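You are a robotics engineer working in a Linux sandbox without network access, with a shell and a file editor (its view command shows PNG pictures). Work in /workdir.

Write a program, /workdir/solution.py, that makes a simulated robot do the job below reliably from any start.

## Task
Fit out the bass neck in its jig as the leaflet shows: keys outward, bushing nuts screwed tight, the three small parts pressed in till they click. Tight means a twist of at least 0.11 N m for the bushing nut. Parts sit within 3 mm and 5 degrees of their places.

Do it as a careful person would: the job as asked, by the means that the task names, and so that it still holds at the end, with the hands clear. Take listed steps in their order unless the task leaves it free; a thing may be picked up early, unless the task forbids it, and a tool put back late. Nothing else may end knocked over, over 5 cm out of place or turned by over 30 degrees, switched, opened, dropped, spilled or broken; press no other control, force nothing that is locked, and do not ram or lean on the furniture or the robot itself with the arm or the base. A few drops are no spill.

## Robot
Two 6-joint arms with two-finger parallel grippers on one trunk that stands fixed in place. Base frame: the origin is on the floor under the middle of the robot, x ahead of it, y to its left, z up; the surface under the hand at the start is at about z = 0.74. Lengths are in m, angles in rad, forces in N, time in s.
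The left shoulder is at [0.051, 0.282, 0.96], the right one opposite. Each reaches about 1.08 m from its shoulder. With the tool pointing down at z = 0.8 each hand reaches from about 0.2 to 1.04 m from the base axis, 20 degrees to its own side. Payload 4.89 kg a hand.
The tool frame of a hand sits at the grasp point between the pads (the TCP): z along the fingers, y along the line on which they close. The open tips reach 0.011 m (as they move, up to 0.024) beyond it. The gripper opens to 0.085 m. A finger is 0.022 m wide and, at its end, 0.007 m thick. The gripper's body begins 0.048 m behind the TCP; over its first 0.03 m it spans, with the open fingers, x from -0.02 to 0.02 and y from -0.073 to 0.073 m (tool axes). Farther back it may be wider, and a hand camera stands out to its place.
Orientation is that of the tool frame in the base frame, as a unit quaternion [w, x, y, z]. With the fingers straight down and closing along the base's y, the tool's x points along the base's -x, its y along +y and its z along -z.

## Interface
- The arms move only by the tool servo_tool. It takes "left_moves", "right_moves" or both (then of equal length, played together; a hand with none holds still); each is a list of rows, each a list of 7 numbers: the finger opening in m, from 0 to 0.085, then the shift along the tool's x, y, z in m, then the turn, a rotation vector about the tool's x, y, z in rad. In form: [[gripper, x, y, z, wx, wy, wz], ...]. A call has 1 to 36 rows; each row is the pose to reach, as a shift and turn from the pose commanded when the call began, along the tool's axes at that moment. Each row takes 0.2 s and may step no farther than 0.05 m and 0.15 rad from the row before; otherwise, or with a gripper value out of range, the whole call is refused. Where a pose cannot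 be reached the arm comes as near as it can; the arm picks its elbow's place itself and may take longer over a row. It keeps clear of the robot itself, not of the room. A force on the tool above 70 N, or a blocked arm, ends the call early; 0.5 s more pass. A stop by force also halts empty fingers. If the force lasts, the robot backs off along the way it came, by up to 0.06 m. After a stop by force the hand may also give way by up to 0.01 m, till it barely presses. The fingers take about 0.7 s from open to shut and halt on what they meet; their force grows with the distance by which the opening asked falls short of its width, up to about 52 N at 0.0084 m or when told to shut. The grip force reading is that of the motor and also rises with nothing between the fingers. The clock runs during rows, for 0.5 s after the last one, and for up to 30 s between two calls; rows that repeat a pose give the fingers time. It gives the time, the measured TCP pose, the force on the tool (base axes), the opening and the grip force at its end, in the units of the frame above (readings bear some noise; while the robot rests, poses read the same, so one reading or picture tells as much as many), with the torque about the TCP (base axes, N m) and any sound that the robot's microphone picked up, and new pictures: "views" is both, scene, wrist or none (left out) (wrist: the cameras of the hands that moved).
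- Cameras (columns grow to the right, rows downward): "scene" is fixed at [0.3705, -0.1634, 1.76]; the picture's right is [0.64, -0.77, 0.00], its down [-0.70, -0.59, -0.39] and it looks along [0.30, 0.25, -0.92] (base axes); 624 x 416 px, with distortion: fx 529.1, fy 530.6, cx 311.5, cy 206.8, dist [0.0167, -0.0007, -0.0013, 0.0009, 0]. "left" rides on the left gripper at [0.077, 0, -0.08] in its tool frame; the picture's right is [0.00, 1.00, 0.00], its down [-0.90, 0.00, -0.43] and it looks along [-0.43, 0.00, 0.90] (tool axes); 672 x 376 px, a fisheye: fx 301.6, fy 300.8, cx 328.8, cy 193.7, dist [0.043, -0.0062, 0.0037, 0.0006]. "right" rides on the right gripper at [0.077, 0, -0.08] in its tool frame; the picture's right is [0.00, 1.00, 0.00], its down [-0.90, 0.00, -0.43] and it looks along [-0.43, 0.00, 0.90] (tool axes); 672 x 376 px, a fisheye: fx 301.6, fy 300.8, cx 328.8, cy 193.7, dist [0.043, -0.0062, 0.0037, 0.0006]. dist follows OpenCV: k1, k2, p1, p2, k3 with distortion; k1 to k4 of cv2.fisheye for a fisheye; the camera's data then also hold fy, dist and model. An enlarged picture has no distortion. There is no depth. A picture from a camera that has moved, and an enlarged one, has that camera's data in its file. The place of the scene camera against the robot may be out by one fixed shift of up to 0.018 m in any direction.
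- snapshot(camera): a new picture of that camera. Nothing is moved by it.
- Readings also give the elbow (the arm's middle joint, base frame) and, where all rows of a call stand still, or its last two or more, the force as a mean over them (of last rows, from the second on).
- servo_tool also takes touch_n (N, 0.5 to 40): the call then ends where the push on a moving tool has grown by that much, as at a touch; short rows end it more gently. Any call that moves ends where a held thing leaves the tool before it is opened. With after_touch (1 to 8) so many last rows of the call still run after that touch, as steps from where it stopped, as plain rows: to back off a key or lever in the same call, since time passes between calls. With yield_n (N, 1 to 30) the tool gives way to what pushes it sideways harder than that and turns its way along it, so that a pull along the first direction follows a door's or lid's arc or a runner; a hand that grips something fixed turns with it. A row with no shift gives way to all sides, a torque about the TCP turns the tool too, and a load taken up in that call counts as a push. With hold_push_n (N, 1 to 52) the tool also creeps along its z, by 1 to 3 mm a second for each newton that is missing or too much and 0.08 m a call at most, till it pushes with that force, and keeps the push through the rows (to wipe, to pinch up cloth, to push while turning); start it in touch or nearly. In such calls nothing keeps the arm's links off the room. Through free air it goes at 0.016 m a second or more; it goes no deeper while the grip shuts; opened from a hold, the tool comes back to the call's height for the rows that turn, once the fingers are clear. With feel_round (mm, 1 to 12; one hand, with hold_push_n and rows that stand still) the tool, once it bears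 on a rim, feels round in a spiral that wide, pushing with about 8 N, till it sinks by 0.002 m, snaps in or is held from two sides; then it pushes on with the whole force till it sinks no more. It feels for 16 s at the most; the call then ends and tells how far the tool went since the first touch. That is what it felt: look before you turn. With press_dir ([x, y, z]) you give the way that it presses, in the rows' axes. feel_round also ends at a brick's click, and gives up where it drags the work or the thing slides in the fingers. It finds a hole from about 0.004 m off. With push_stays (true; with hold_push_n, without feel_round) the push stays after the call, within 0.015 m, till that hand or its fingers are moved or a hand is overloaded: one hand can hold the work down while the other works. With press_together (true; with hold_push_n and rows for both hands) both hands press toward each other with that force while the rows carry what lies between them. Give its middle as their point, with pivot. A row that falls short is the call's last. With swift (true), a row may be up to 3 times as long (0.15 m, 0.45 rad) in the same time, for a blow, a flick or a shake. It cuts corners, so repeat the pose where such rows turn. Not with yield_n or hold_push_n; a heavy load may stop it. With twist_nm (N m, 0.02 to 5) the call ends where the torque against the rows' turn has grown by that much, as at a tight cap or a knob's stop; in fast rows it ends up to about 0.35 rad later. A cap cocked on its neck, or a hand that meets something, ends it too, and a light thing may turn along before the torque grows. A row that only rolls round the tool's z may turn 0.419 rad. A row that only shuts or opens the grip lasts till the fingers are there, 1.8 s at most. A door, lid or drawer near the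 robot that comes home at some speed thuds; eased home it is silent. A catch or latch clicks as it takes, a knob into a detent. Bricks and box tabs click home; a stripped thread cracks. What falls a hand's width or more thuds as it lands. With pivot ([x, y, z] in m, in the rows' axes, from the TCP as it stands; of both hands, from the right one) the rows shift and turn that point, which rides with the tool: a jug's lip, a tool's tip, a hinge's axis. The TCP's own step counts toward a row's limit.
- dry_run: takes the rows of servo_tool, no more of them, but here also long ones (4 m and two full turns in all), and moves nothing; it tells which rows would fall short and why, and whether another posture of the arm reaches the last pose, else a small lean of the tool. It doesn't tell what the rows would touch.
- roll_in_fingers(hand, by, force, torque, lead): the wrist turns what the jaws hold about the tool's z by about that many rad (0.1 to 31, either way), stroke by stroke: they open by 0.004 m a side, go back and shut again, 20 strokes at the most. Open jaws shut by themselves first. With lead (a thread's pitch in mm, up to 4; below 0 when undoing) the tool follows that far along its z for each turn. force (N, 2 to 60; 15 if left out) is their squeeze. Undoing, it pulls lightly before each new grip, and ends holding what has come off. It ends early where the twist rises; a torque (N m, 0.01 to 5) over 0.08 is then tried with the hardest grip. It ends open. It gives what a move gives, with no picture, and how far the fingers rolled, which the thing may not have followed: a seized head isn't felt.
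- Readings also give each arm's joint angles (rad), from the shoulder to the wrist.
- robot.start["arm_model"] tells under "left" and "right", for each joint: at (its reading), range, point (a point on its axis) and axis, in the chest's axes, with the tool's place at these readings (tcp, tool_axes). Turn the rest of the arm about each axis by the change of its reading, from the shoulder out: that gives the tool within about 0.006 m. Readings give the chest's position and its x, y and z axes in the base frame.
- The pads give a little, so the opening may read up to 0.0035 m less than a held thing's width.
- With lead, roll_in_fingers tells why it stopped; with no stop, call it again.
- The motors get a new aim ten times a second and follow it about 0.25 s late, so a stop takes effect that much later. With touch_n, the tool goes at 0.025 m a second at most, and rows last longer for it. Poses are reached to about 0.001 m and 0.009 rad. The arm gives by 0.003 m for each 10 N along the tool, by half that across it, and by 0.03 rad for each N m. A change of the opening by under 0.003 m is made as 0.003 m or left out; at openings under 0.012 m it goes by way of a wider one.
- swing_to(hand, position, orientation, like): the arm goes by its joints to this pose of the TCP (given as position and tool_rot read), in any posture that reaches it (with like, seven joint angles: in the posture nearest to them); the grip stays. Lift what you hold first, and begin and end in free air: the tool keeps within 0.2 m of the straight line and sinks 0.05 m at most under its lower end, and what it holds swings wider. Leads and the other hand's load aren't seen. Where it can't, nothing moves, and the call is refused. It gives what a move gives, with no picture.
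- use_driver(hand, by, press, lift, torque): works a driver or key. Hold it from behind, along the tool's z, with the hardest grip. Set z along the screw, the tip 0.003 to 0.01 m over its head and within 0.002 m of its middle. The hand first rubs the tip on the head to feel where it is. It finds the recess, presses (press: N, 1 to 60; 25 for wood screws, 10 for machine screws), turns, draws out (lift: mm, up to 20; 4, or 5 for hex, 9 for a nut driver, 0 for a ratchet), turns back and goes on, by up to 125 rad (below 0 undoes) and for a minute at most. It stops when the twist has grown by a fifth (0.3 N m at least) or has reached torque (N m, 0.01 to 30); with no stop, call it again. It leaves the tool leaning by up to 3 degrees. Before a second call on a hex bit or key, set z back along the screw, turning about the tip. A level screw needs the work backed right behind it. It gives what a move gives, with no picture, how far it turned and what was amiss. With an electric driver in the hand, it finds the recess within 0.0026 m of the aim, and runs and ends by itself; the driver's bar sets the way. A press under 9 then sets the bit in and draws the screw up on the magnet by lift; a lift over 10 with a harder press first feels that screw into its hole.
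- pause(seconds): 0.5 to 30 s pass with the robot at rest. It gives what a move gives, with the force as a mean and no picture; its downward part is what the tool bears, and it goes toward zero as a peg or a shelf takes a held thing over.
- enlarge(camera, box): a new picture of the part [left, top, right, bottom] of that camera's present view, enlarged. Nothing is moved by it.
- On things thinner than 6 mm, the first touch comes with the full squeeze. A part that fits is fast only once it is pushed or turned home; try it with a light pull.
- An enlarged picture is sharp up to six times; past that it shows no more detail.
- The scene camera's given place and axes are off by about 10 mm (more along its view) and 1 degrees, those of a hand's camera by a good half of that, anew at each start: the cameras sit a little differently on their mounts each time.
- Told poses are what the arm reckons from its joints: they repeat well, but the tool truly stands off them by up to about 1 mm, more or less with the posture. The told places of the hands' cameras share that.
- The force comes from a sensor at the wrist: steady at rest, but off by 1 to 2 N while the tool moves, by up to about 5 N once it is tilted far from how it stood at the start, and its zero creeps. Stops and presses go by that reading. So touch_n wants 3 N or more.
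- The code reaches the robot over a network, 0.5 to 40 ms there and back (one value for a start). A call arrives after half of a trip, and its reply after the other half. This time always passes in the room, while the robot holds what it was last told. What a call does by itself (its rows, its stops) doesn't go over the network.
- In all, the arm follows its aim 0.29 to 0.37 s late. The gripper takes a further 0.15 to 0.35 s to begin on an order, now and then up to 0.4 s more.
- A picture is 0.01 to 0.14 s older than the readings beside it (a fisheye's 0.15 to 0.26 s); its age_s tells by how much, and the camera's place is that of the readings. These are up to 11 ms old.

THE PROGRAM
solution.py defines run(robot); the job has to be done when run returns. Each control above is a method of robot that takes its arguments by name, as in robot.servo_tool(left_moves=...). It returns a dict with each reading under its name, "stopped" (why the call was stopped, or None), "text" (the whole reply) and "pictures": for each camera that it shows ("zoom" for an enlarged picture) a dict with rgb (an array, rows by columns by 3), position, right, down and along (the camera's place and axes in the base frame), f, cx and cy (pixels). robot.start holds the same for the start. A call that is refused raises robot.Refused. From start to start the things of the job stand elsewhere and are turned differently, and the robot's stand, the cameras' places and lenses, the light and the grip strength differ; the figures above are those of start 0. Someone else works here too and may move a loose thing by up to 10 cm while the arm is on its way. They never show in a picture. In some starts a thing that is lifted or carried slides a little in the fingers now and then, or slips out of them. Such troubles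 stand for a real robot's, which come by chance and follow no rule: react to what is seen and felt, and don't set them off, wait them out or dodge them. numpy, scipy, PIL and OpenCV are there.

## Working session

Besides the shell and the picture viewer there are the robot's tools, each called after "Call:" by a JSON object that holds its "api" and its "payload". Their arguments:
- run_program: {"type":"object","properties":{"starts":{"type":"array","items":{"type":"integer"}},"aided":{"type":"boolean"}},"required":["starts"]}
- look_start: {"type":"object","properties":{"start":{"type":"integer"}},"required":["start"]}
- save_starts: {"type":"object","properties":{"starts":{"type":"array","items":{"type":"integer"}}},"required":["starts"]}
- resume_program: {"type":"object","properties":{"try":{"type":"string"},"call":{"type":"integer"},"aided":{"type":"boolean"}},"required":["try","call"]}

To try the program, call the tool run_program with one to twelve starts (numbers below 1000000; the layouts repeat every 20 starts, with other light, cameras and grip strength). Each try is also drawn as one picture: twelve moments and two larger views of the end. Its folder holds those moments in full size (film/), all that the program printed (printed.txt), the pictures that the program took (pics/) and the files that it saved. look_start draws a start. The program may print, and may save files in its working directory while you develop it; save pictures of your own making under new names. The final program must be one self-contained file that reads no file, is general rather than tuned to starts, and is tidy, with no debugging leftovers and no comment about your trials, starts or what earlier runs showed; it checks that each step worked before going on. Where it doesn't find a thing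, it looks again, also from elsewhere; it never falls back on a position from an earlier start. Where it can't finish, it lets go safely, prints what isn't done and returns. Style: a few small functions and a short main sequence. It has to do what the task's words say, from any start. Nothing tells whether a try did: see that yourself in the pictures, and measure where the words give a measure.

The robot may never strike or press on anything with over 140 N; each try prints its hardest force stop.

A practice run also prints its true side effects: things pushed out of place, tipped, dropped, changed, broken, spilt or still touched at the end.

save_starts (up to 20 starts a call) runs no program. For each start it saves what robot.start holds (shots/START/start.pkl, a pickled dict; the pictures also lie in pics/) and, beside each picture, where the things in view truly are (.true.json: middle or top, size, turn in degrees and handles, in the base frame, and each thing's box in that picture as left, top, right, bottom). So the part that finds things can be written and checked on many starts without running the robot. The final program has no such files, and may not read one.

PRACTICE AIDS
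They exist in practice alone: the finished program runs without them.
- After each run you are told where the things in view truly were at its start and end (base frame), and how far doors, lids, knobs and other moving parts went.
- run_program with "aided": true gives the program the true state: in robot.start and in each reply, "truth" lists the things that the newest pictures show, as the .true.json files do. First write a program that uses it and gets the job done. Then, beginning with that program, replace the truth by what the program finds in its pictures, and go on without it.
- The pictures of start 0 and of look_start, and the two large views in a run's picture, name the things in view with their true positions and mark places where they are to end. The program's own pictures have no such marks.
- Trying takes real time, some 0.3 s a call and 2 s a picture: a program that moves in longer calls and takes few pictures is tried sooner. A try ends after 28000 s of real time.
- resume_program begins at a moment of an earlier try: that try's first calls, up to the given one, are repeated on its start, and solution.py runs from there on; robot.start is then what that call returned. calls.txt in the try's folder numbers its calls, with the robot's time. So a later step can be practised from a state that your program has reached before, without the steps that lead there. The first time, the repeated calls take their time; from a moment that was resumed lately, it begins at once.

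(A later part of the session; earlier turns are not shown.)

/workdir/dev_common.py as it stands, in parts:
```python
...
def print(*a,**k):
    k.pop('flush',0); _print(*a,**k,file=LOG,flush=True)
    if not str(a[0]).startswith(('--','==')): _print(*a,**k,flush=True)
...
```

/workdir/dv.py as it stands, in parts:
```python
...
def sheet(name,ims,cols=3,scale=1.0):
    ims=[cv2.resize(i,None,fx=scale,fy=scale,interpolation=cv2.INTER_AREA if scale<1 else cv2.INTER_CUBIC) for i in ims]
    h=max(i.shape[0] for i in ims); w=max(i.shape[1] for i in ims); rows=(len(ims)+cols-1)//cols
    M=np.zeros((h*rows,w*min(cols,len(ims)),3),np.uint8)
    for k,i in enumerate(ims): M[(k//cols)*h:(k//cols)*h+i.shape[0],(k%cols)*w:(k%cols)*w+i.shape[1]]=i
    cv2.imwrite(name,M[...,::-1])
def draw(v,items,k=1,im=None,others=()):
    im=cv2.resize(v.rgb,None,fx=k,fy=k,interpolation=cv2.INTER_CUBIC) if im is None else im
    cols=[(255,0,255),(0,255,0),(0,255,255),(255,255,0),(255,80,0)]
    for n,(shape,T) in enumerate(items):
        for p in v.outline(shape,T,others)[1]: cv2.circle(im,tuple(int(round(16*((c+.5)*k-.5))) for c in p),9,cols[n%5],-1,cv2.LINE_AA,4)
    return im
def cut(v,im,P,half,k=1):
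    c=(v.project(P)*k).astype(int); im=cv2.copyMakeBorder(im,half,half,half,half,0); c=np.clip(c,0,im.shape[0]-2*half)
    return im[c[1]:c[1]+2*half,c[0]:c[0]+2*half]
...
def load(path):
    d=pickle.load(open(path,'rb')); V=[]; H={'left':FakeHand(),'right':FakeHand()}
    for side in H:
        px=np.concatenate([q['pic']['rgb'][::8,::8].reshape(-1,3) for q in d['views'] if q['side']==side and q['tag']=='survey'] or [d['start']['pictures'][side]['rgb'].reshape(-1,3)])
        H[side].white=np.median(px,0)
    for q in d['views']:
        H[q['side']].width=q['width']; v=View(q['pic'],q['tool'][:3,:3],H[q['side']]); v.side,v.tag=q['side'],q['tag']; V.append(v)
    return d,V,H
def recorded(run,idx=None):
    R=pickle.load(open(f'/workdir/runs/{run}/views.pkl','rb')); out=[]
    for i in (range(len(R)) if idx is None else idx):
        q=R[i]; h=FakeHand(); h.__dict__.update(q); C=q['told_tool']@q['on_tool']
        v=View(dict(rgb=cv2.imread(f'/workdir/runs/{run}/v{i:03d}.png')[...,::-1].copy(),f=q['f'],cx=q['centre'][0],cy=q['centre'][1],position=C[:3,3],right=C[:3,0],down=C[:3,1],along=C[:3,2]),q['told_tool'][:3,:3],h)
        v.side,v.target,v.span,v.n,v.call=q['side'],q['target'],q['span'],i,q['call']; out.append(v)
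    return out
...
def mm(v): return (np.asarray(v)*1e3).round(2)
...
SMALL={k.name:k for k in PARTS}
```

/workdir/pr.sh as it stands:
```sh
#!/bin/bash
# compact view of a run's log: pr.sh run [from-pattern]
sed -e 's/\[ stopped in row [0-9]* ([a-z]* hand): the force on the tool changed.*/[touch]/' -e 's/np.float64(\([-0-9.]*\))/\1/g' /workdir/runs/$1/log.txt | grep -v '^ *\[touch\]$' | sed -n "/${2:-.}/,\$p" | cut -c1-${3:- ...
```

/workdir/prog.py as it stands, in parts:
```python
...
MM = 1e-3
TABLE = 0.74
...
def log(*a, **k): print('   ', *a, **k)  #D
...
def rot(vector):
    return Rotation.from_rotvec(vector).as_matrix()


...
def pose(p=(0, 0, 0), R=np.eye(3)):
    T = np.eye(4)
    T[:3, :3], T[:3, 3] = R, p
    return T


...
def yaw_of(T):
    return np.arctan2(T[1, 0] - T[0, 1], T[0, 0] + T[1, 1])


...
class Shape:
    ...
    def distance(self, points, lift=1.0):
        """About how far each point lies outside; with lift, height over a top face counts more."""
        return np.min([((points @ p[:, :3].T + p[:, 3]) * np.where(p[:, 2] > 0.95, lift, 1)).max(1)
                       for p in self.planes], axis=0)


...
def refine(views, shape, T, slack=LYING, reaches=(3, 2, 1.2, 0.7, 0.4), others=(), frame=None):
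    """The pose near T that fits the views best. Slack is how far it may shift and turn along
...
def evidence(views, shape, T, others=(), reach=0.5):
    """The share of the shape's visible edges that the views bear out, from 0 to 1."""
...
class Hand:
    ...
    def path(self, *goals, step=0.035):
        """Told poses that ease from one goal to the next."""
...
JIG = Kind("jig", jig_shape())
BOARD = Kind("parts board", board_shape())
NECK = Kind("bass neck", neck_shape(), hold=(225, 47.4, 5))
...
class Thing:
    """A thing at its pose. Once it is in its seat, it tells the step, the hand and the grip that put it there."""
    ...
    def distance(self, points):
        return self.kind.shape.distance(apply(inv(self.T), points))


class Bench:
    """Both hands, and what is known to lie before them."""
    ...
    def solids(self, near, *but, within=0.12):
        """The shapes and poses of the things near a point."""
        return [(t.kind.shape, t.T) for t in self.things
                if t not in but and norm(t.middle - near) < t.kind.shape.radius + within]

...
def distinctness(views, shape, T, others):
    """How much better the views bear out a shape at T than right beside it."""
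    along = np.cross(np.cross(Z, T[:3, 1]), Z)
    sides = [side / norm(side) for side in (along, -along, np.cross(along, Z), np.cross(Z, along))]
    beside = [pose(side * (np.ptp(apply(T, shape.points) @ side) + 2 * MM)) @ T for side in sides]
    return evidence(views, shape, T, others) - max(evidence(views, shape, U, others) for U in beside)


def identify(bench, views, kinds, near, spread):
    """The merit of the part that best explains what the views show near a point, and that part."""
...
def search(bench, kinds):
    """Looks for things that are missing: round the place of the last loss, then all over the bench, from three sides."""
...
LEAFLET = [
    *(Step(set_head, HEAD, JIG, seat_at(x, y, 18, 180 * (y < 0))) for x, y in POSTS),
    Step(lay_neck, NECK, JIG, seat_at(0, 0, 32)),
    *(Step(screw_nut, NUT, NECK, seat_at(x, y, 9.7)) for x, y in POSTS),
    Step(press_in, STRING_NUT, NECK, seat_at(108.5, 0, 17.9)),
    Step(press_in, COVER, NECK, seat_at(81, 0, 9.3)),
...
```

```bash
cd /workdir && ./pr.sh 023_start3 "step 0" | grep -v "spot" | cut -c1-220 | tail -62; grep "==" runs/023_start2/log.txt
```

```text
-- step 3 machine head
    examine 1.02 ('machine head', '[ 354.5 -320.7  740. ] yaw 36.1 tilt 0.3') [96, 97]
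    merit -0.04 of 20
    pick right machine head 98 e 0.68 [ 0.2 -0.2  0. ] yaw -24
      down False [ 0.2 -0.3  0.3]
      grip 9.3 of 9.5 25.5 [-0.5  0.2  0.1] [ 0.  -0.3  0.3]
    sight 99 [0.57 0.62 0.61 0.59] [ 0.1 -0.1 -0.1] [11.8 36.1 14.9]    base [ 0.1 -0.2  0. ] 0.86
    rim [0.3 0.  0.5] [-0.3  0.7  0.2]
    sight 100 [0.59 0.55 0.58 0.59] [ 0.2 -0.1 -0. ] [-1.3  2.7  1.5]    base [ 0.1 -0.2 -0. ] 0.84
    in [ 0.6  0.6 -0.4] [-1.8 -0.4  7.2]
    inspect 101 [ 0.1  0.1 -0.4] yaw -0.3 tilt 0.5 0.66
== state 4 at call 335, real 1728 s, cpu 170 s
-- step 4 bass neck
    examine 1.10 ('bushing nut', '[ 577.3 -102.2  752.3] yaw 178.6 tilt 0.6') [102, 103]
    merit -0.02 of 528
    pick right bushing nut 104 e 0.75 [-0.1  0.  -0. ] yaw 29
      down False [ 0.4 -0.3  0.8]
      grip 16.0 of 16.0 25.3 [-0.7  0.   0.2] [ 0.4 -0.3  0.8]
    merit 2.20 of 88
      [ stopped in row 5 (right hand): the held thing left the tool; the commanded pose is now the measured one | heard  ]
Trouble: the right hand has not got to where it should: stopped in row 5 (right hand): the held thing left the tool; the commanded pose is now the measured one
    survey 4 [105]
    examine 0.57 ('bushing nut', '[ 579.2 -199.2  763.6] yaw 132.4 tilt 107.5') [109, 110]
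    examine 0.34 ('bushing nut', '[566.3 -98.1 763.9] yaw -180.0 tilt 103.5') [111, 112]
    examine 0.41 ('bushing nut', '[ 594.7 -292.   783.4] yaw 177.8 tilt 108.0') [113, 114]
    examine 0.61 ('bushing nut', '[ 705.8 -160.9  739.8] yaw 55.3 tilt 2.6') [115, 116]
    neck 0.86 [693.2 -56.2 740.3] yaw -90.7 tilt 0.5 [117, 118, 119]
    merit -0.33 of 2
    pick right bass neck 120 e 0.80 [0.3 0.3 0. ] yaw 89
      down False [0.1 0.2 0.4]
      grip 47.7 of 47.4 25.3 [-1.5  0.3  0.5] [0.  0.2 0.3]
      [ stopped in row 13 (right hand): the held thing left the tool; the commanded pose is now the measured one | heard  ]
Trouble: the right hand has not got to where it should: stopped in row 13 (right hand): the held thing left the tool; the commanded pose is now the measured one
    survey 28 [121]
    big bass neck 0.25 [654.2 -16.7 740. ] yaw -107.8 tilt 0.0
    survey 28 [149]
    big bass neck 0.32 [180.3 -74.8 740. ] yaw -90.3 tilt 0.0
    survey 28 [177]
    big bass neck 0.31 [180.5 -66.  740. ] yaw 90.4 tilt 0.0
Trouble: no loose bass neck is found
    survey 28 [205]
    big bass neck 0.24 [654.2 -16.9 740. ] yaw -107.7 tilt 0.0
    survey 28 [233]
    big bass neck 0.25 [654.8 -14.8 740. ] yaw -107.8 tilt 0.0
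    survey 28 [261]
    big bass neck 0.29 [181.  -66.4 740. ] yaw 90.5 tilt 0.0
Trouble: no loose bass neck is found
    survey 28 [289]
    big bass neck 0.25 [654.4 -16.8 740. ] yaw -107.8 tilt 0.0
    survey 28 [317]
    big bass neck 0.24 [655.1 -14.6 740. ] yaw -107.8 tilt 0.0
    survey 28 [345]
    big bass neck 0.28 [181.5 -69.2 740. ] yaw 90.6 tilt 0.0
Trouble: no loose bass neck is found
    survey 28 [373]
    big bass neck 0.25 [654.5 -16.9 740. ] yaw -107.9 tilt 0.0
    survey 28 [401]
    big bass neck 0.25 [654.8 -14.9 740. ] yaw -107.8 tilt 0.0
    survey 28 [429]
    big bass neck 0.27 [181.1 -66.2 740. ] yaw 90.5 tilt 0.0
Trouble: no loose bass neck is found
RESULT NOT DONE
== state 0 at call 227, real 1659 s, cpu 233 s
== state 1 at call 265, real 1729 s, cpu 236 s
== state 2 at call 307, real 1805 s, cpu 241 s
== state 3 at call 339, real 1863 s, cpu 243 s
== state 4 at call 378, real 1933 s, cpu 245 s
== state 5 at call 453, real 2075 s, cpu 249 s
== state 6 at call 527, real 2334 s, cpu 251 s
== state 7 at call 562, real 2398 s, cpu 254 s
== state 8 at call 598, real 2474 s, cpu 257 s
== state 9 at call 637, real 2540 s, cpu 258 s
== state 10 at call 742, real 2753 s, cpu 262 s
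== state 11 at call 804, real 2854 s, cpu 263 s
== state 12 at call 865, real 2959 s, cpu 265 s
```

```bash
cd /workdir && for s in 5 11 12 14 19; do echo "== $s"; tail -n 2 runs/023_start$s/log.txt | cut -c1-200; tail -n 1 runs/023_start$s/calls.txt | cut -c1-150; done 2>&1; grep -h "grip [0-9]" runs/023_start{2,3,4,16,18}/log.txt | awk '{print $5}' | sort -n | uniq -c | awk '{printf "%s:%s ",$2,$1}'; echo; ./pr.sh 023_start3 "step 0" | grep "sight\|rim" | head; sed -n '335,400p' runs/023_start3/calls.txt | cut -c1-170 | tail -40; ls runs/023_start3/film
```

```text
== 5
    spot 5 0.67 machine head [ 501.5 -416.3  740.1] yaw 103.7 tilt 0.3
    examine 0.99 ('machine head', '[ 501.  -416.4  739.8] yaw 103.8 tilt 0.2') [64, 65]
tail: cannot open 'runs/023_start5/calls.txt' for reading: No such file or directory
== 11
    spot 3 0.90 bushing nut [690.4 105.9 740.3] yaw 12.1 tilt 1.5
    examine 0.93 ('bushing nut', '[690.7 105.8 739.9] yaw 12.4 tilt 0.3') [60, 61]
150 327.0 s enlarge
== 12
    spot 6 0.93 bushing nut [660.2 -72.2 753. ] yaw 7.1 tilt 1.9
    examine 1.02 ('bushing nut', '[660.1 -71.8 752.7] yaw -174.8 tilt 1.2') [65, 66]
tail: cannot open 'runs/023_start12/calls.txt' for reading: No such file or directory
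== 14
    spot 5 1.00 bushing nut [ 656.  -175.   752.6] yaw 23.3 tilt 1.2
    examine 1.08 ('bushing nut', '[ 655.9 -175.3  752.4] yaw 22.6 tilt 0.9') [64, 65]
tail: cannot open 'runs/023_start14/calls.txt' for reading: No such file or directory
== 19
    spot 6 0.89 machine head [419.3 -81.3 739.8] yaw -173.0 tilt 0.1
    examine 1.07 ('machine head', '[419.  -81.2 740.6] yaw -173.2 tilt 0.1') [66, 67]
tail: cannot open 'runs/023_start19/calls.txt' for reading: No such file or directory
20.2:1 22.2:1 22.5:1 25.3:2 25.5:2 25.8:1 26.3:1 39.1:1 40.1:1 40.3:3 40.4:1 40.7:1 40.8:1 40.9:1 41.0:1 41.1:1 41.2:1 41.3:2 41.4:1 41.5:5 41.6:1 41.8:4 42.1:1 42.3:2 42.4:2 42.6:1 42.8:3 43.1:4 43.2:1 43.3:1 44.0:1 44.3:3 44.4:1 44.5:1 44.7:2 44.8:1 44.9:1 45.0:1 
    sight 81 [0.56 0.59 0.59 0.56] [-0.8  0.1 -0. ] [-9.8 -7.2 -8. ]    base [-0.2  0.1  0. ] 0.82
    rim [ 0.4  0.2 -0. ] [0.3 0.4 0.9]
    sight 82 [0.55 0.52 0.53 0.54] [-0.2  0.2 -0. ] [-1.2 -2.9 -7. ]    base [-0.1 -0.1  0. ] 0.81
    sight 87 [0.49 0.54 0.55 0.54] [-0.1  0.2 -0.1] [ 2.9 50.4 -4.1]    base [ 0.2 -0.2 -0. ] 0.83
    rim [-0.3  0.2  1.1] [-0.7  1.6  0.6]
    sight 88 [0.57 0.57 0.51 0.56] [-0.1  0.2  0. ] [ 7.9 -2.4  8.1]    base [-0.  -0.1  0. ] 0.86
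    sight 93 [0.56 0.56 0.55 0.5 ] [ 0.3  0.5 -0. ] [ -1.3  -6.5 -18.3]    base [-0.2 -0.   0. ] 0.71
    rim [ 0.2 -0.2  0.8] [-0.5  0.7  0.6]
    sight 94 [0.56 0.53 0.54 0.51] [-0.7 -0.6 -0. ] [25.6 -7.6 28.6]    base [0.1 0.2 0. ] 0.75
    sight 99 [0.57 0.62 0.61 0.59] [ 0.1 -0.1 -0.1] [11.8 36.1 14.9]    base [ 0.1 -0.2  0. ] 0.86
361 890.4 s enlarge
362 896.2 s servo_tool
363 896.4 s enlarge
364 901.4 s servo_tool
365 903.2 s servo_tool
366 903.5 s enlarge
367 910.3 s servo_tool
368 912.1 s servo_tool
369 912.4 s enlarge
370 917.4 s servo_tool
371 919.3 s servo_tool
372 919.5 s enlarge
373 928.9 s servo_tool
374 930.8 s servo_tool
375 931.0 s enlarge
376 936.0 s servo_tool
377 937.9 s servo_tool
378 938.1 s enlarge
379 947.8 s servo_tool
380 948.8 s servo_tool
381 949.1 s enlarge
382 954.1 s servo_tool
383 955.2 s servo_tool
384 955.4 s enlarge
385 962.6 s servo_tool
386 962.8 s enlarge
387 966.2 s servo_tool
388 966.5 s enlarge
389 969.9 s servo_tool
390 970.1 s enlarge
391 976.0 s servo_tool
392 977.7 s servo_tool
393 977.9 s enlarge
394 979.6 s servo_tool
395 982.1 s servo_tool
396 983.6 s servo_tool
397 984.9 s servo_tool
398 986.4 s servo_tool
399 988.5 s servo_tool
400 990.1 s servo_tool
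00_0s.png
01_59s.png
02_116s.png
03_215s.png
04_365s.png
05_641s.png
06_929s.png
07_1148s.png
08_1428s.png
09_1855s.png
10_2286s.png
11_2684s.png
```

```bash
cd /workdir && python3 - <<'E'
import cv2
im=cv2.imread('runs/023_start3/film.png'); print(im.shape)
h,w=im.shape[:2]
cv2.imwrite('tmp/m.png',cv2.resize(im,None,fx=1300/w,fy=1300/w,interpolation=cv2.INTER_AREA))
E
```

```text
(1000, 1280, 3)
```

View /workdir/tmp/m.png

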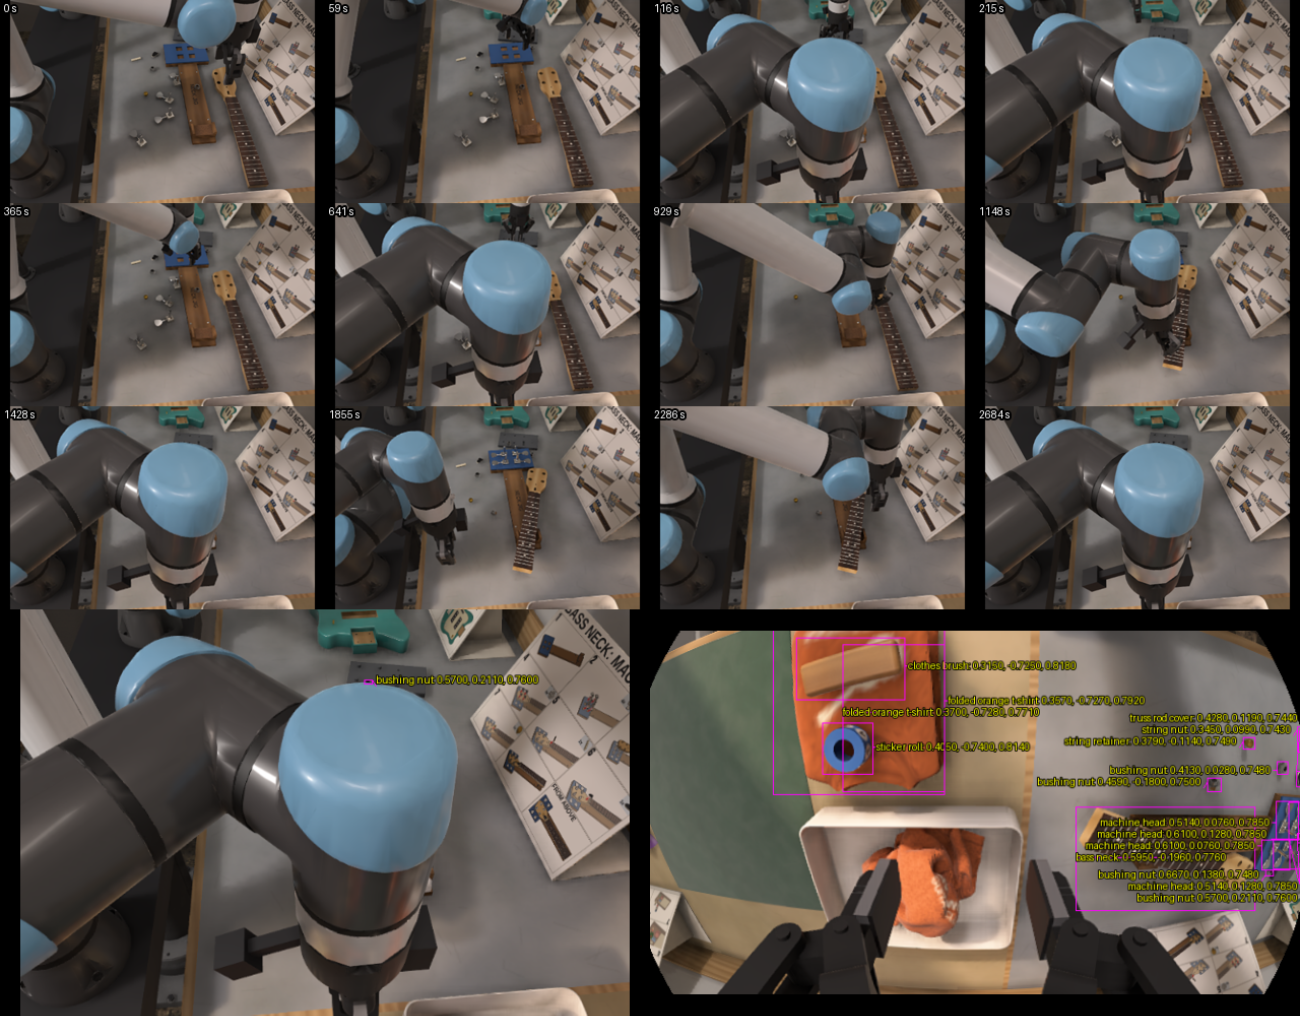

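```bash
cd /workdir && cat > stats.py <<'E'
import re,sys,glob,numpy as np,collections
np.set_printoptions(linewidth=200,suppress=True)
ex=collections.defaultdict(list); ins=collections.defaultdict(list); pk=collections.defaultdict(list); sg=collections.defaultdict(list); inn=collections.defaultdict(list); rim=collections.defaultdict(list)
for pat in sys.argv[1:]:
  for f in sorted(glob.glob(f'runs/{pat}/log.txt')):
    cur=None
    for l in open(f):
        if m:=re.match(r'-- step \d+ (.*)',l): cur=m[1]
        if m:=re.search(r"examine ([\d.]+) \('([a-z ]+)', '\[(.*)\] yaw .* tilt ([\d.]+)'",l):
            ex[m[2]].append(float(m[1]))
            if float(m[1])<.88 or (float(m[4])>15 and m[2]!='string nut'): print(f.split('/')[1],l.strip())
        if m:=re.search(r"inspect \d+ \[(.*)\] yaw.* ([\d.]+)$",l): ins[cur].append((float(m[1].split()[2]),float(m[2])))
        if m:=re.search(r"pick \w+ ([a-z ]+) \d+ e ([\d.]+)",l): pk[m[1]].append(float(m[2]))
        if m:=re.search(r"sight \d+ \[([^\]]*)\]",l): sg[cur].append(max(map(float,m[1].split())))
        if m:=re.search(r"^ +(?:neck )?in \[([^\]]*)\]",l): inn[cur].append(float(m[1].split()[2]))
        if m:=re.search(r"^ +rim \[([^\]]*)\]",l): rim[cur].append(float(m[1].split()[2]))
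q=lambda v:np.round(np.percentile(v,[0,10,50,90,100]),2) if len(v) else ''
for name,d in (('examine',ex),('pick',pk),('sight',sg),('rim',rim),('in',inn)):
    for k,v in d.items(): print(name,k,len(v),q(v))
for k,v in ins.items(): v=np.array(v); print('inspect',k,len(v),q(v[:,0]),q(v[:,1]))
E
python3 stats.py '023_*'; ./pr.sh 023_start2 "step 5" | grep -v "examine\|merit\|down F" | sed -n '1,14p'; ./pr.sh 023_start2 "step 10" | grep -v "examine\|merit\|down F"
```

```text
023_start14 examine 0.73 ('bushing nut', '[524.8 104.9 752.1] yaw 134.7 tilt 109.6') [60, 61]
023_start16 examine 0.53 ('string nut', '[556.5 -15.1 764. ] yaw -28.0 tilt 88.2') [70, 71]
023_start18 examine 0.50 ('string nut', '[ 557.4 -100.5  755.8] yaw -6.4 tilt 93.5') [72, 73]
023_start18 examine 0.84 ('string nut', '[506.    4.1 750.4] yaw -41.6 tilt 179.6') [74, 75]
023_start2 examine 0.87 ('machine head', '[416.1 -93.3 739.6] yaw 57.2 tilt 0.2') [56, 57]
023_start2 examine 0.71 ('bushing nut', '[506.7  64.7 740.4] yaw -156.6 tilt 1.5') [60, 61]
023_start2 examine 0.52 ('bushing nut', '[477.  -88.9 755.2] yaw 170.7 tilt 179.3') [70, 71]
023_start2 examine 0.45 ('string nut', '[ 605.9 -103.9  756.3] yaw 7.3 tilt 94.3') [72, 73]
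023_start2 examine 0.45 ('truss rod cover', '[853.9 317.  740. ] yaw 173.5 tilt 1.8') [76]
023_start2 examine 0.41 ('bushing nut', '[836.    2.8 746.7] yaw 0.7 tilt 57.8') [77, 78]
023_start2 examine 0.54 ('truss rod cover', '[377.8 -67.9 746.8] yaw -50.8 tilt 177.2') [79, 80]
023_start2 examine 0.85 ('machine head', '[416.  -93.3 740.1] yaw 57.1 tilt 0.1') [91, 92]
023_start2 examine 0.69 ('bushing nut', '[506.8  64.8 740.6] yaw -158.2 tilt 1.8') [129, 130]
023_start3 examine 0.44 ('truss rod cover', '[ 330.8 -286.1  740.5] yaw -96.3 tilt 2.1') [68, 69]
023_start3 examine 0.57 ('bushing nut', '[ 579.2 -199.2  763.6] yaw 132.4 tilt 107.5') [109, 110]
023_start3 examine 0.34 ('bushing nut', '[566.3 -98.1 763.9] yaw -180.0 tilt 103.5') [111, 112]
023_start3 examine 0.41 ('bushing nut', '[ 594.7 -292.   783.4] yaw 177.8 tilt 108.0') [113, 114]
023_start3 examine 0.61 ('bushing nut', '[ 705.8 -160.9  739.8] yaw 55.3 tilt 2.6') [115, 116]
023_start4 examine 0.49 ('string nut', '[564.4 -52.4 764.6] yaw 157.2 tilt 95.2') [72, 73]
023_start5 examine 1.03 ('bushing nut', '[400.4 244.4 755.2] yaw -94.9 tilt 177.6') [56, 57]
examine bushing nut 57 [0.34 0.66 0.99 1.07 1.13]
examine machine head 58 [0.85 0.94 1.05 1.11 1.12]
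examine string retainer 13 [1.11 1.18 1.27 1.39 1.4 ]
examine string nut 17 [0.45 0.5  0.95 1.11 1.19]
examine truss rod cover 14 [0.44 0.48 1.15 1.29 1.3 ]
pick machine head 23 [0.09 0.25 0.63 0.69 0.7 ]
pick bass neck 5 [0.71 0.73 0.77 0.82 0.84]
pick bushing nut 17 [0.68 0.73 0.79 0.82 0.83]
pick string nut 8 [0.69 0.77 0.85 0.92 0.92]
pick truss rod cover 6 [0.78 0.8  0.86 0.89 0.9 ]
pick string retainer 4 [0.79 0.79 0.8  0.82 0.82]
sight machine head 42 [0.5  0.54 0.59 0.67 0.75]
sight bass neck 8 [0.48 0.53 0.78 0.83 0.84]
sight bushing nut 32 [0.62 0.64 0.68 0.73 0.76]
sight string nut 15 [0.48 0.56 0.68 0.71 0.71]
sight truss rod cover 11 [0.59 0.6  0.62 0.67 0.68]
sight string retainer 9 [0.55 0.57 0.61 0.66 0.68]
rim machine head 20 [-0.1   0.09  0.25  1.1   1.1 ]
rim bushing nut 16 [-0.8 -0.5  0.   0.6  0.7]
rim string nut 4 [-0.1  -0.04  0.35  0.74  0.8 ]
rim truss rod cover 4 [1.1  1.13 1.25 1.37 1.4 ]
rim string retainer 4 [-0.4  -0.19  0.6   1.32  1.5 ]
in machine head 22 [-0.5  -0.39  0.    0.39  5.4 ]
in bass neck 4 [0.8  0.83 0.9  1.25 1.4 ]
in bushing nut 16 [5.   5.   5.15 5.45 5.6 ]
in string nut 11 [-0.3  0.4  2.   6.5  6.5]
in truss rod cover 7 [1.2  1.2  1.4  5.28 5.4 ]
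in string retainer 5 [1.1  1.22 2.   5.48 7.6 ]
inspect machine head 20 [-0.8  -0.71 -0.4   0.62  1.7 ] [0.57 0.61 0.64 0.69 0.71]
inspect bushing nut 20 [-1.   -0.28  5.55  6.43  7.3 ] [0.62 0.76 0.78 0.8  0.84]
inspect string nut 8 [0.4  0.47 1.2  2.   2.  ] [0.69 0.7  0.92 0.93 0.93]
inspect truss rod cover 8 [1.3  1.37 1.9  2.56 2.7 ] [0.8  0.81 0.85 0.88 0.9 ]
inspect string retainer 8 [0.9  1.11 1.95 2.66 2.8 ] [0.81 0.82 0.83 0.85 0.85]
-- step 5 bushing nut
    pick left bushing nut 124 e 0.77 [ 0.4 -0.2 -0. ] yaw -25
      grip 16.0 of 16.0 40.8 [ 0.3 -0.4  3.1] [-0.   0.4  0.5]
    sight 125 [0.69 0.68 0.69 0.64] [ 0.   0.1 -0. ] [-6.   5.9 21.9]    base [0.1 0.3 0. ] 0.70
    rim [-0.2 -0.4 -0.3] [ 0.5 -0.6  1.7]
    sight 126 [0.71 0.71 0.71 0.52] [0.4 0.  0. ] [-0.8 10.3  0.7]    base [-0.  -0.1  0. ] 0.66
    in [-0.  -0.5  5.1] [-1.4 -0.3  7.6]
    inspect 127 [0.2 0.4 5.4] yaw 0.9 tilt 1.4 0.76
    rolled 18.675 None 
    rolled 15.708 None 
    rolled 3.176 the twist at the wrist rose to the torque asked for 
    inspect 128 [ 0.3  0.3 -0.2] yaw 46.0 tilt 1.0 0.81
== state 6 at call 527, real 2334 s, cpu 251 s
-- step 6 bushing nut
-- step 10 truss rod cover
    pick right truss rod cover 161 e 0.90 [0.1 0.4 0. ] yaw 31
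      grip 22.1 of 22.0 40.9 [0.1 0.8 0.9] [ 0.2  0.2 -0. ]
    sight 162 [0.64 0.64 0.59 0.63] [-0.1  0.1 -0. ] [-6.4 -2.1  3.5]    base [-0.9  0.4 -0. ] 0.72
    rim [ 0.4 -0.2  1.2] [0.1 0.5 1.6]
    sight 163 [0.67 0.67 0.66 0.65] [-0.7  0.2 -0. ] [-0.6 -2.3  5.6]    base [-0.7  0.3 -0. ] 0.67
    in [-0.2 -0.9  5.4] [-0.2  0.7  0.8]
    sight 164 [0.65 0.66 0.68 0.64] [-0.3 -0.2 -0. ] [ 1.2 -4.2 -0.7]    base [-0.6  0.6  0. ] 0.76
    in [0.2 0.5 1.4] [-1.4  0.   8.8]
    inspect 165 [0.7 0.1 2.7] yaw 0.7 tilt 1.6 0.85
      [ None | heard snap ]
    push 20 [ 0.4 -0.3  1.3] [-4.7 -2.6 19.1]
    inspect 166 [0.6 0.1 1.4] yaw -0.2 tilt 1.3 0.87
== state 11 at call 804, real 2854 s, cpu 263 s
-- step 11 string retainer
    pick left string retainer 169 e 0.79 [-0.  0.  0.] yaw 7
      grip 16.0 of 15.9 40.7 [ 0.9 -0.6  1.2] [ 0.2 -0.3 -0.5]
    sight 170 [0.68 0.68 0.6  0.68] [-0.2 -0.3 -0. ] [  6.1 -22.5  13.8]    base [-0.1 -0.1 -0. ] 0.59
    rim [ 0.3 -0.3  0.9] [ 0.6 -0.5  1.5]
    sight 171 [0.6  0.6  0.61 0.6 ] [-0.6  0.1 -0. ] [  0.5   2.5 -22. ]    base [ 0.1 -0.  -0. ] 0.56
    in [-0.3 -0.2  1.4] [0.2 0.8 8.2]
    inspect 172 [-1.1 -0.2  2.8] yaw -0.9 tilt 1.2 0.85
    push 20 [ 0.3 -0.5  1.5] [-2.7  2.1 19.1]
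      [ None | heard snap ]
    push 35 [-0.  -0.2  0.7] [-7.7  4.6 36.3]
    inspect 173 [-1.2 -0.2  1.5] yaw -1.2 tilt 1.3 0.85
== state 12 at call 865, real 2959 s, cpu 265 s
RESULT ok
```

```bash
cd /workdir && python3 - <<'E'
from dv import *
V=recorded('023_start3',[105,106,107,108,115,116])
for v in V: print(v.n,v.side,mm(v.target))
sheet('tmp/m.png',[v.rgb for v in V],3,.6)
E
```

```text
105 right [ 515.21 -159.13  750.  ]
106 right [ 615.21 -159.13  750.  ]
107 right [615.21 -59.13 750.  ]
108 right [515.21 -59.13 750.  ]
115 right [ 712.83 -165.74  750.01]
116 right [ 712.83 -165.74  750.01]
```

View /workdir/tmp/m.png

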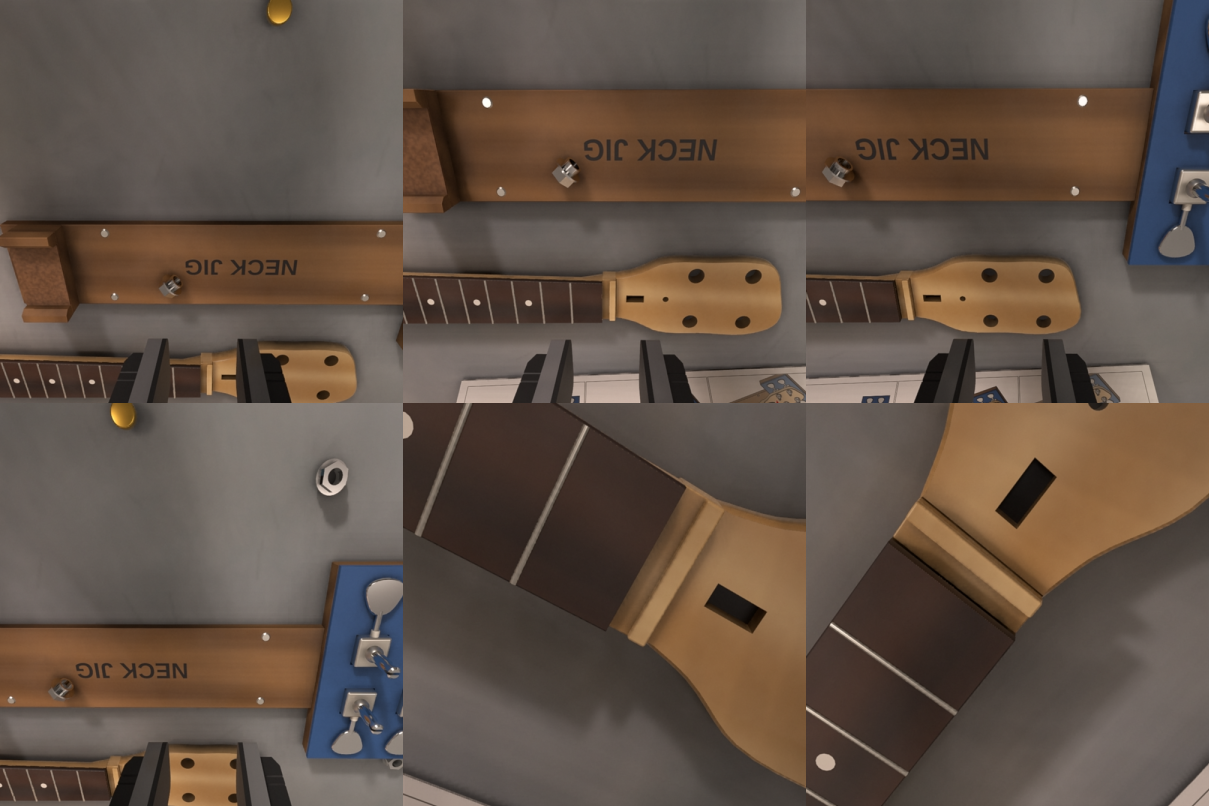

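```bash
cd /workdir && for s in 2 4 16 18; do echo "== $s"; ./pr.sh 023_start$s "step 9" | sed '/step 10/,$d' | grep "sight\|rim\|  in \|snap\|push\|inspect"; done; ./pr.sh 023_start18 "step 4" | sed '/step 5/,$d'| grep -v "merit\|down F"; grep -B3 -A2 "  in .* 5.4\]" runs/023_start*/log.txt | grep -A5 -B1 "xx" | head; grep -h "rolled" runs/023*/log.txt
```

```text
== 2
    sight 150 [0.7  0.71 0.71 0.6 ] [-0.6 -0.3 -0. ] [-7.7 -9.3 24.8]    base [ 0.2 -0.1  0. ] 0.78
    rim [-0.1 -0.1  0.6] [-0.4  0.5  1.4]
    sight 151 [0.65 0.66 0.65 0.57] [ 0.2 -0.2  0. ] [-3.8  0.2 -0.4]    base [ 0.1 -0.2  0. ] 0.79
    in [ 0.3 -0.   2.4] [-4.5 -2.3 19.8]
    sight 152 [0.68 0.68 0.62 0.69] [-0.1  0.3 -0. ] [-1.  -3.  -2.6]    base [0.3 0.1 0. ] 0.74
    in [ 0.2 -0.1  2.1] [-2.4 -1.1 19.4]
    sight 153 [0.67 0.67 0.65 0.66] [-0.3 -0.1 -0. ] [  1.4 -13.   -1.5]    base [0.1 0.1 0. ] 0.76
    in [ 0.2 -0.4  2.2] [-4.2 -3.  20. ]
    sight 154 [0.68 0.68 0.69 0.6 ] [-0.3  0.  -0. ] [-3.8 -3.7  0.2]    base [0. 0. 0.] 0.77
    in [ 0.1 -0.3  2. ] [-4.1 -5.1 20. ]
    sight 155 [0.71 0.71 0.71 0.65] [ 0.1 -0.1 -0. ] [ 2.6 -7.8 -0.3]    base [-0.1  0.   0. ] 0.74
    in [-0.2 -0.2  1.7] [-5.7 -3.3 22. ]
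    sight 156 [0.65 0.63 0.65 0.68] [-0.3 -0.1 -0. ] [  3.5 -18.8   0.5]    base [-0.  0.  0.] 0.77
    in [-0.5  0.3 -0.3] [-2.5 -0.1 20.3]
    inspect 157 [-0.1 -0.7  1.8] yaw 0.8 tilt 0.1 0.92
      [ None | heard snap ]
    push 20 [-0.3 -0.3  0.1] [-5.2 -2.6 20.6]
    inspect 158 [-0.  -0.6  0.5] yaw 0.5 tilt 0.3 0.92
== 4
    sight 160 [0.7  0.7  0.7  0.56] [-0.3 -0.1 -0. ] [  0.6 -15.5  13.3]    base [ 1.2 -0.5  0. ] 0.72
    rim [-0.2 -0.4  0.8] [-1.6 -0.3  1.6]
    sight 161 [0.71 0.71 0.71 0.59] [-0.9 -0.1 -0. ] [  1.2 -14.3   1.8]    base [ 1.1 -0.6  0. ] 0.74
    in [ 0.5 -0.2  0.7] [-2.   0.7  7.7]
    inspect 162 [ 0.3 -0.5  2. ] yaw 0.2 tilt 0.3 0.93
      [ None | heard snap ]
    push 20 [-0.2  0.1  0.5] [-5.7  0.9 21.1]
    inspect 163 [ 0.4 -0.4  0.7] yaw 0.3 tilt 0.4 0.93
== 16
    sight 154 [0.64 0.51 0.53 0.52] [-0.7  0.1 -0. ] [ -5.7 -15.9 -25.7]    base [ 1.  -0.7  0. ] 0.73
    rim [-0.2 -0.  -0.1] [0.2 0.1 1. ]
    sight 155 [0.68 0.68 0.67 0.55] [ 0.2  0.4 -0. ] [-2.3 -1.7  2.4]    base [ 1.  -0.7  0. ] 0.76
    in [ 0.7 -0.1  6.5] [ 0.5 -0.5  1.3]
    sight 156 [0.68 0.68 0.68 0.67] [-0.  -0.2  0. ] [-0.4  0.9 -1.6]    base [ 1.1 -0.7  0. ] 0.77
    in [-0.  -0.1  6.5] [ 0.3 -0.1  1.1]
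    sight 157 [0.65 0.65 0.52 0.57] [-0.6  0.  -0. ] [-1.6 -6.3  1.6]    base [ 1.1 -0.7  0. ] 0.72
    in [0.8 0.7 0.5] [0.1 2.8 7.6]
    inspect 158 [ 0.3 -0.6  1.6] yaw -0.0 tilt 0.4 0.92
      [ None | heard snap ]
    push 20 [ 0.5 -0.1  0.2] [-4.8  2.3 19.2]
    inspect 159 [ 0.1 -0.5  0.8] yaw -0.1 tilt 0.6 0.91
== 18
    sight 154 [0.49 0.51 0.48 0.5 ] [ 0.2 -0.  -0. ] [-25.2 -14.3   9.8]    base [0.5 0.2 0. ] 0.73
    rim [0.9 0.2 0.1] [1.1 2.  0.2]
    sight 155 [0.48 0.47 0.45 0.4 ] [-0.3 -0.1 -0. ] [ -3.2 -10.2   5.4]    base [ 0.5 -0.   0. ] 0.72
    in [ 0.5 -0.2  0.4] [1.5 2.5 8. ]
    inspect 156 [ 0.2 -0.4  2. ] yaw 0.6 tilt 0.3 0.69
      [ None | heard snap ]
    push 20 [ 0.   0.6 -0.4] [-1.9  3.  19.1]
    inspect 157 [ 0.1 -0.4  0.4] yaw 1.1 tilt 0.5 0.71
-- step 4 bass neck
    examine 0.95 ('string nut', '[505.9   4.4 751.1] yaw 93.8 tilt 179.0') [113, 114]
    pick right string nut 115 e 0.90 [ 0.2 -0.2 -0. ] yaw 82
      grip 6.0 of 6.0 41.2 [0.  0.6 0. ] [-0.2  0.1  0.3]
    set down [421.9 -46.  751.3] yaw 42.2 tilt 179.0 [ 0.3  0.1 -0.3] yaw 30 pitch 0
    neck 0.82 [ 641.4 -437.   739.9] yaw 86.8 tilt 0.6 [117, 118, 119]
    pick right bass neck 120 e 0.71 [ 0.  -0.5  0. ] yaw -93
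      grip 47.6 of 47.4 42.4 [-0.4  0.6  0.2] [-0.  -0.3  0.2]
    sight 121 [0.42 0.55 0.49 0.42] [ 3.9  0.6 19.8] [-11.5  86.6  -2. ]    base [ 0.   0.1 -0. ] 0.72
    sight 122 [0.65 0.79 0.43 0.51] [-0.9 -0.4  0.8] [ 4.2 -1.1  2. ]    base [ 0.6  0.2 -0. ] 0.82
    neck in [0.1 0.1 0.9] [ 0.5  1.3 -3.2] [-0.1   0.04  0.05]
    neck 0.79 [562.6 104.1 772.4] yaw -90.1 tilt 0.5 [123, 124, 125]
== state 5 at call 466, real 2012 s, cpu 207 s
    rolled 18.5 None 
    rolled 15.708 None 
    rolled 3.526 the twist at the wrist rose to the torque asked for 
    rolled 18.151 None 
    rolled 15.708 None 
    rolled 3.997 the twist at the wrist rose to the torque asked for 
    rolled 18.675 None 
    rolled 15.708 None 
    rolled 3.176 the twist at the wrist rose to the torque asked for 
    rolled 18.5 None 
    rolled 15.708 None 
    rolled 3.491 the twist at the wrist rose to the torque asked for 
```

```bash
cd /workdir && cat > exd.py <<'E'
"examine cases from logs"
from dv import *
import re,os
def parse(p):
    m=re.match(r"\[(.*)\] yaw (\S+) tilt (\S+)",p); return np.array(m[1].split(),float)*MM,np.radians(float(m[2])),float(m[3])
def cases(run):
    f=f'runs/{run}/log.txt'; f=f if os.path.exists(f) else f'runs/{run}/printed.txt'
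    b=Bench.__new__(Bench); b.hands=[]; b.things=[]; b.ground=np.array([[0,.2],[0,-.2]]); s=int(run.split('start')[1])
    if os.path.exists(f'runs/{run}/state00.pkl'): J=pickle.load(open(f'runs/{run}/state00.pkl','rb'))['things'][0][1]
    else:
        T=pickle.load(open('tmp/cals.pkl','rb'))[20+s%20]['right'][1]; J=pose([*T[:2,3],TABLE],rot(yaw_of(T)*Z)); R=pickle.load(open(f'runs/{run}/views.pkl','rb'))
        J=refine(recorded(run,[i for i in range(len(R)) if R[i]['span']==.33]),JIG.shape,J)
    b.things=[Thing(JIG,J)]
    for l in open(f):
        if m:=re.search(r'big ([a-z ]+) ([\d.]+) (.*)',l):
            p,y,_=parse(m[3])
            if float(m[2])>.55: b.things=b.things+[Thing(NECK if 'neck' in m[1] else BOARD,pose(p,rot(y*Z)))]
        if 'neck in' in l: b.things=[t for t in b.things if t.kind is not NECK]+[Thing(NECK,J@LEAFLET[4].seat)]
        if m:=re.search(r"examine ([\d.]+) \('([a-z ]+)', '(.*)'\) \[(.*)\]",l):
            yield b,float(m[1]),SMALL[m[2]],parse(m[3]),[int(x) for x in m[4].split(',')]
E
cat > t20.py <<'E'
from exd import *
ims=[]
for run in sorted(os.path.basename(p) for p in glob.glob('runs/023_*')):
    for b,m,k,(p,y,tilt),idx in cases(run):
        if m>.86: continue
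        V=recorded(run,idx); m2,t=identify(b,V,[k],V[0].target,.012); o=b.solids(t.middle,within=.07)
        e=evidence(V,k.shape,t.T,o); d=distinctness(V,k.shape,t.T,o); pen=min(u.distance(t.points).min() for u in b.things)
        print(len(ims)//2,run,k.name,f'{m2:.2f} score {m2-d:.2f} ev {e:.2f} beside {e-d:.2f} pen {pen*1e3:.1f} tilt {tilt:.0f}',[round(float(evidence([v],k.shape,t.T,o)),2) for v in V])
        for v in (V*2)[:2]:
            im=cv2.resize(cut(v,draw(v,[(k.shape,t.T)],others=o),t.middle,120),(170,170),interpolation=cv2.INTER_AREA); cv2.putText(im,str(len(ims)//2),(2,14),0,.5,(0,255,0)); ims.append(im)
sheet('tmp/m.png',ims,8)
E
python3 t20.py
```

```text
0 023_start14 bushing nut 0.73 score 0.34 ev 0.67 beside 0.28 pen 10.9 tilt 110 [0.65, 0.66]
1 023_start16 string nut 0.53 score 0.22 ev 0.46 beside 0.15 pen 1.2 tilt 88 [0.47, 0.43]
2 023_start18 string nut 0.50 score 0.25 ev 0.44 beside 0.19 pen -1.5 tilt 94 [0.45, 0.41]
3 023_start18 string nut 0.84 score 0.47 ev 0.91 beside 0.54 pen 9.8 tilt 180 [0.9, 0.86]
4 023_start2 bushing nut 0.71 score 0.34 ev 0.76 beside 0.39 pen 3.9 tilt 2 [0.76, 0.72]
5 023_start2 bushing nut 0.37 score 0.20 ev 0.53 beside 0.36 pen 80.8 tilt 179 [0.56, 0.47]
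6 023_start2 string nut 0.45 score 0.20 ev 0.57 beside 0.32 pen -1.6 tilt 94 [0.54, 0.56]
7 023_start2 truss rod cover 0.45 score 0.26 ev 0.42 beside 0.23 pen 143.3 tilt 2 [0.42]
8 023_start2 bushing nut 0.41 score 0.28 ev 0.55 beside 0.42 pen 27.9 tilt 58 [0.52, 0.56]
9 023_start2 truss rod cover 0.40 score 0.26 ev 0.50 beside 0.36 pen 133.3 tilt 177 [0.47, 0.51]
10 023_start2 machine head 0.85 score 0.47 ev 0.71 beside 0.33 pen 115.3 tilt 0 [0.73, 0.68]
11 023_start2 bushing nut 0.69 score 0.33 ev 0.78 beside 0.41 pen 3.8 tilt 2 [0.77, 0.75]
12 023_start3 truss rod cover 0.51 score 0.25 ev 0.38 beside 0.13 pen 175.0 tilt 2 [0.38, 0.36]
13 023_start3 bushing nut 0.57 score 0.26 ev 0.44 beside 0.14 pen -0.9 tilt 108 [0.37, 0.49]
14 023_start3 bushing nut 0.34 score 0.18 ev 0.31 beside 0.15 pen -0.1 tilt 104 [0.31, 0.29]
15 023_start3 bushing nut 0.41 score 0.19 ev 0.47 beside 0.25 pen -3.3 tilt 108 [0.44, 0.47]
16 023_start3 bushing nut 0.61 score 0.22 ev 0.56 beside 0.17 pen -5.6 tilt 3 [0.38, 0.56]
17 023_start4 string nut 0.49 score 0.24 ev 0.45 beside 0.20 pen 0.4 tilt 95 [0.39, 0.49]
```

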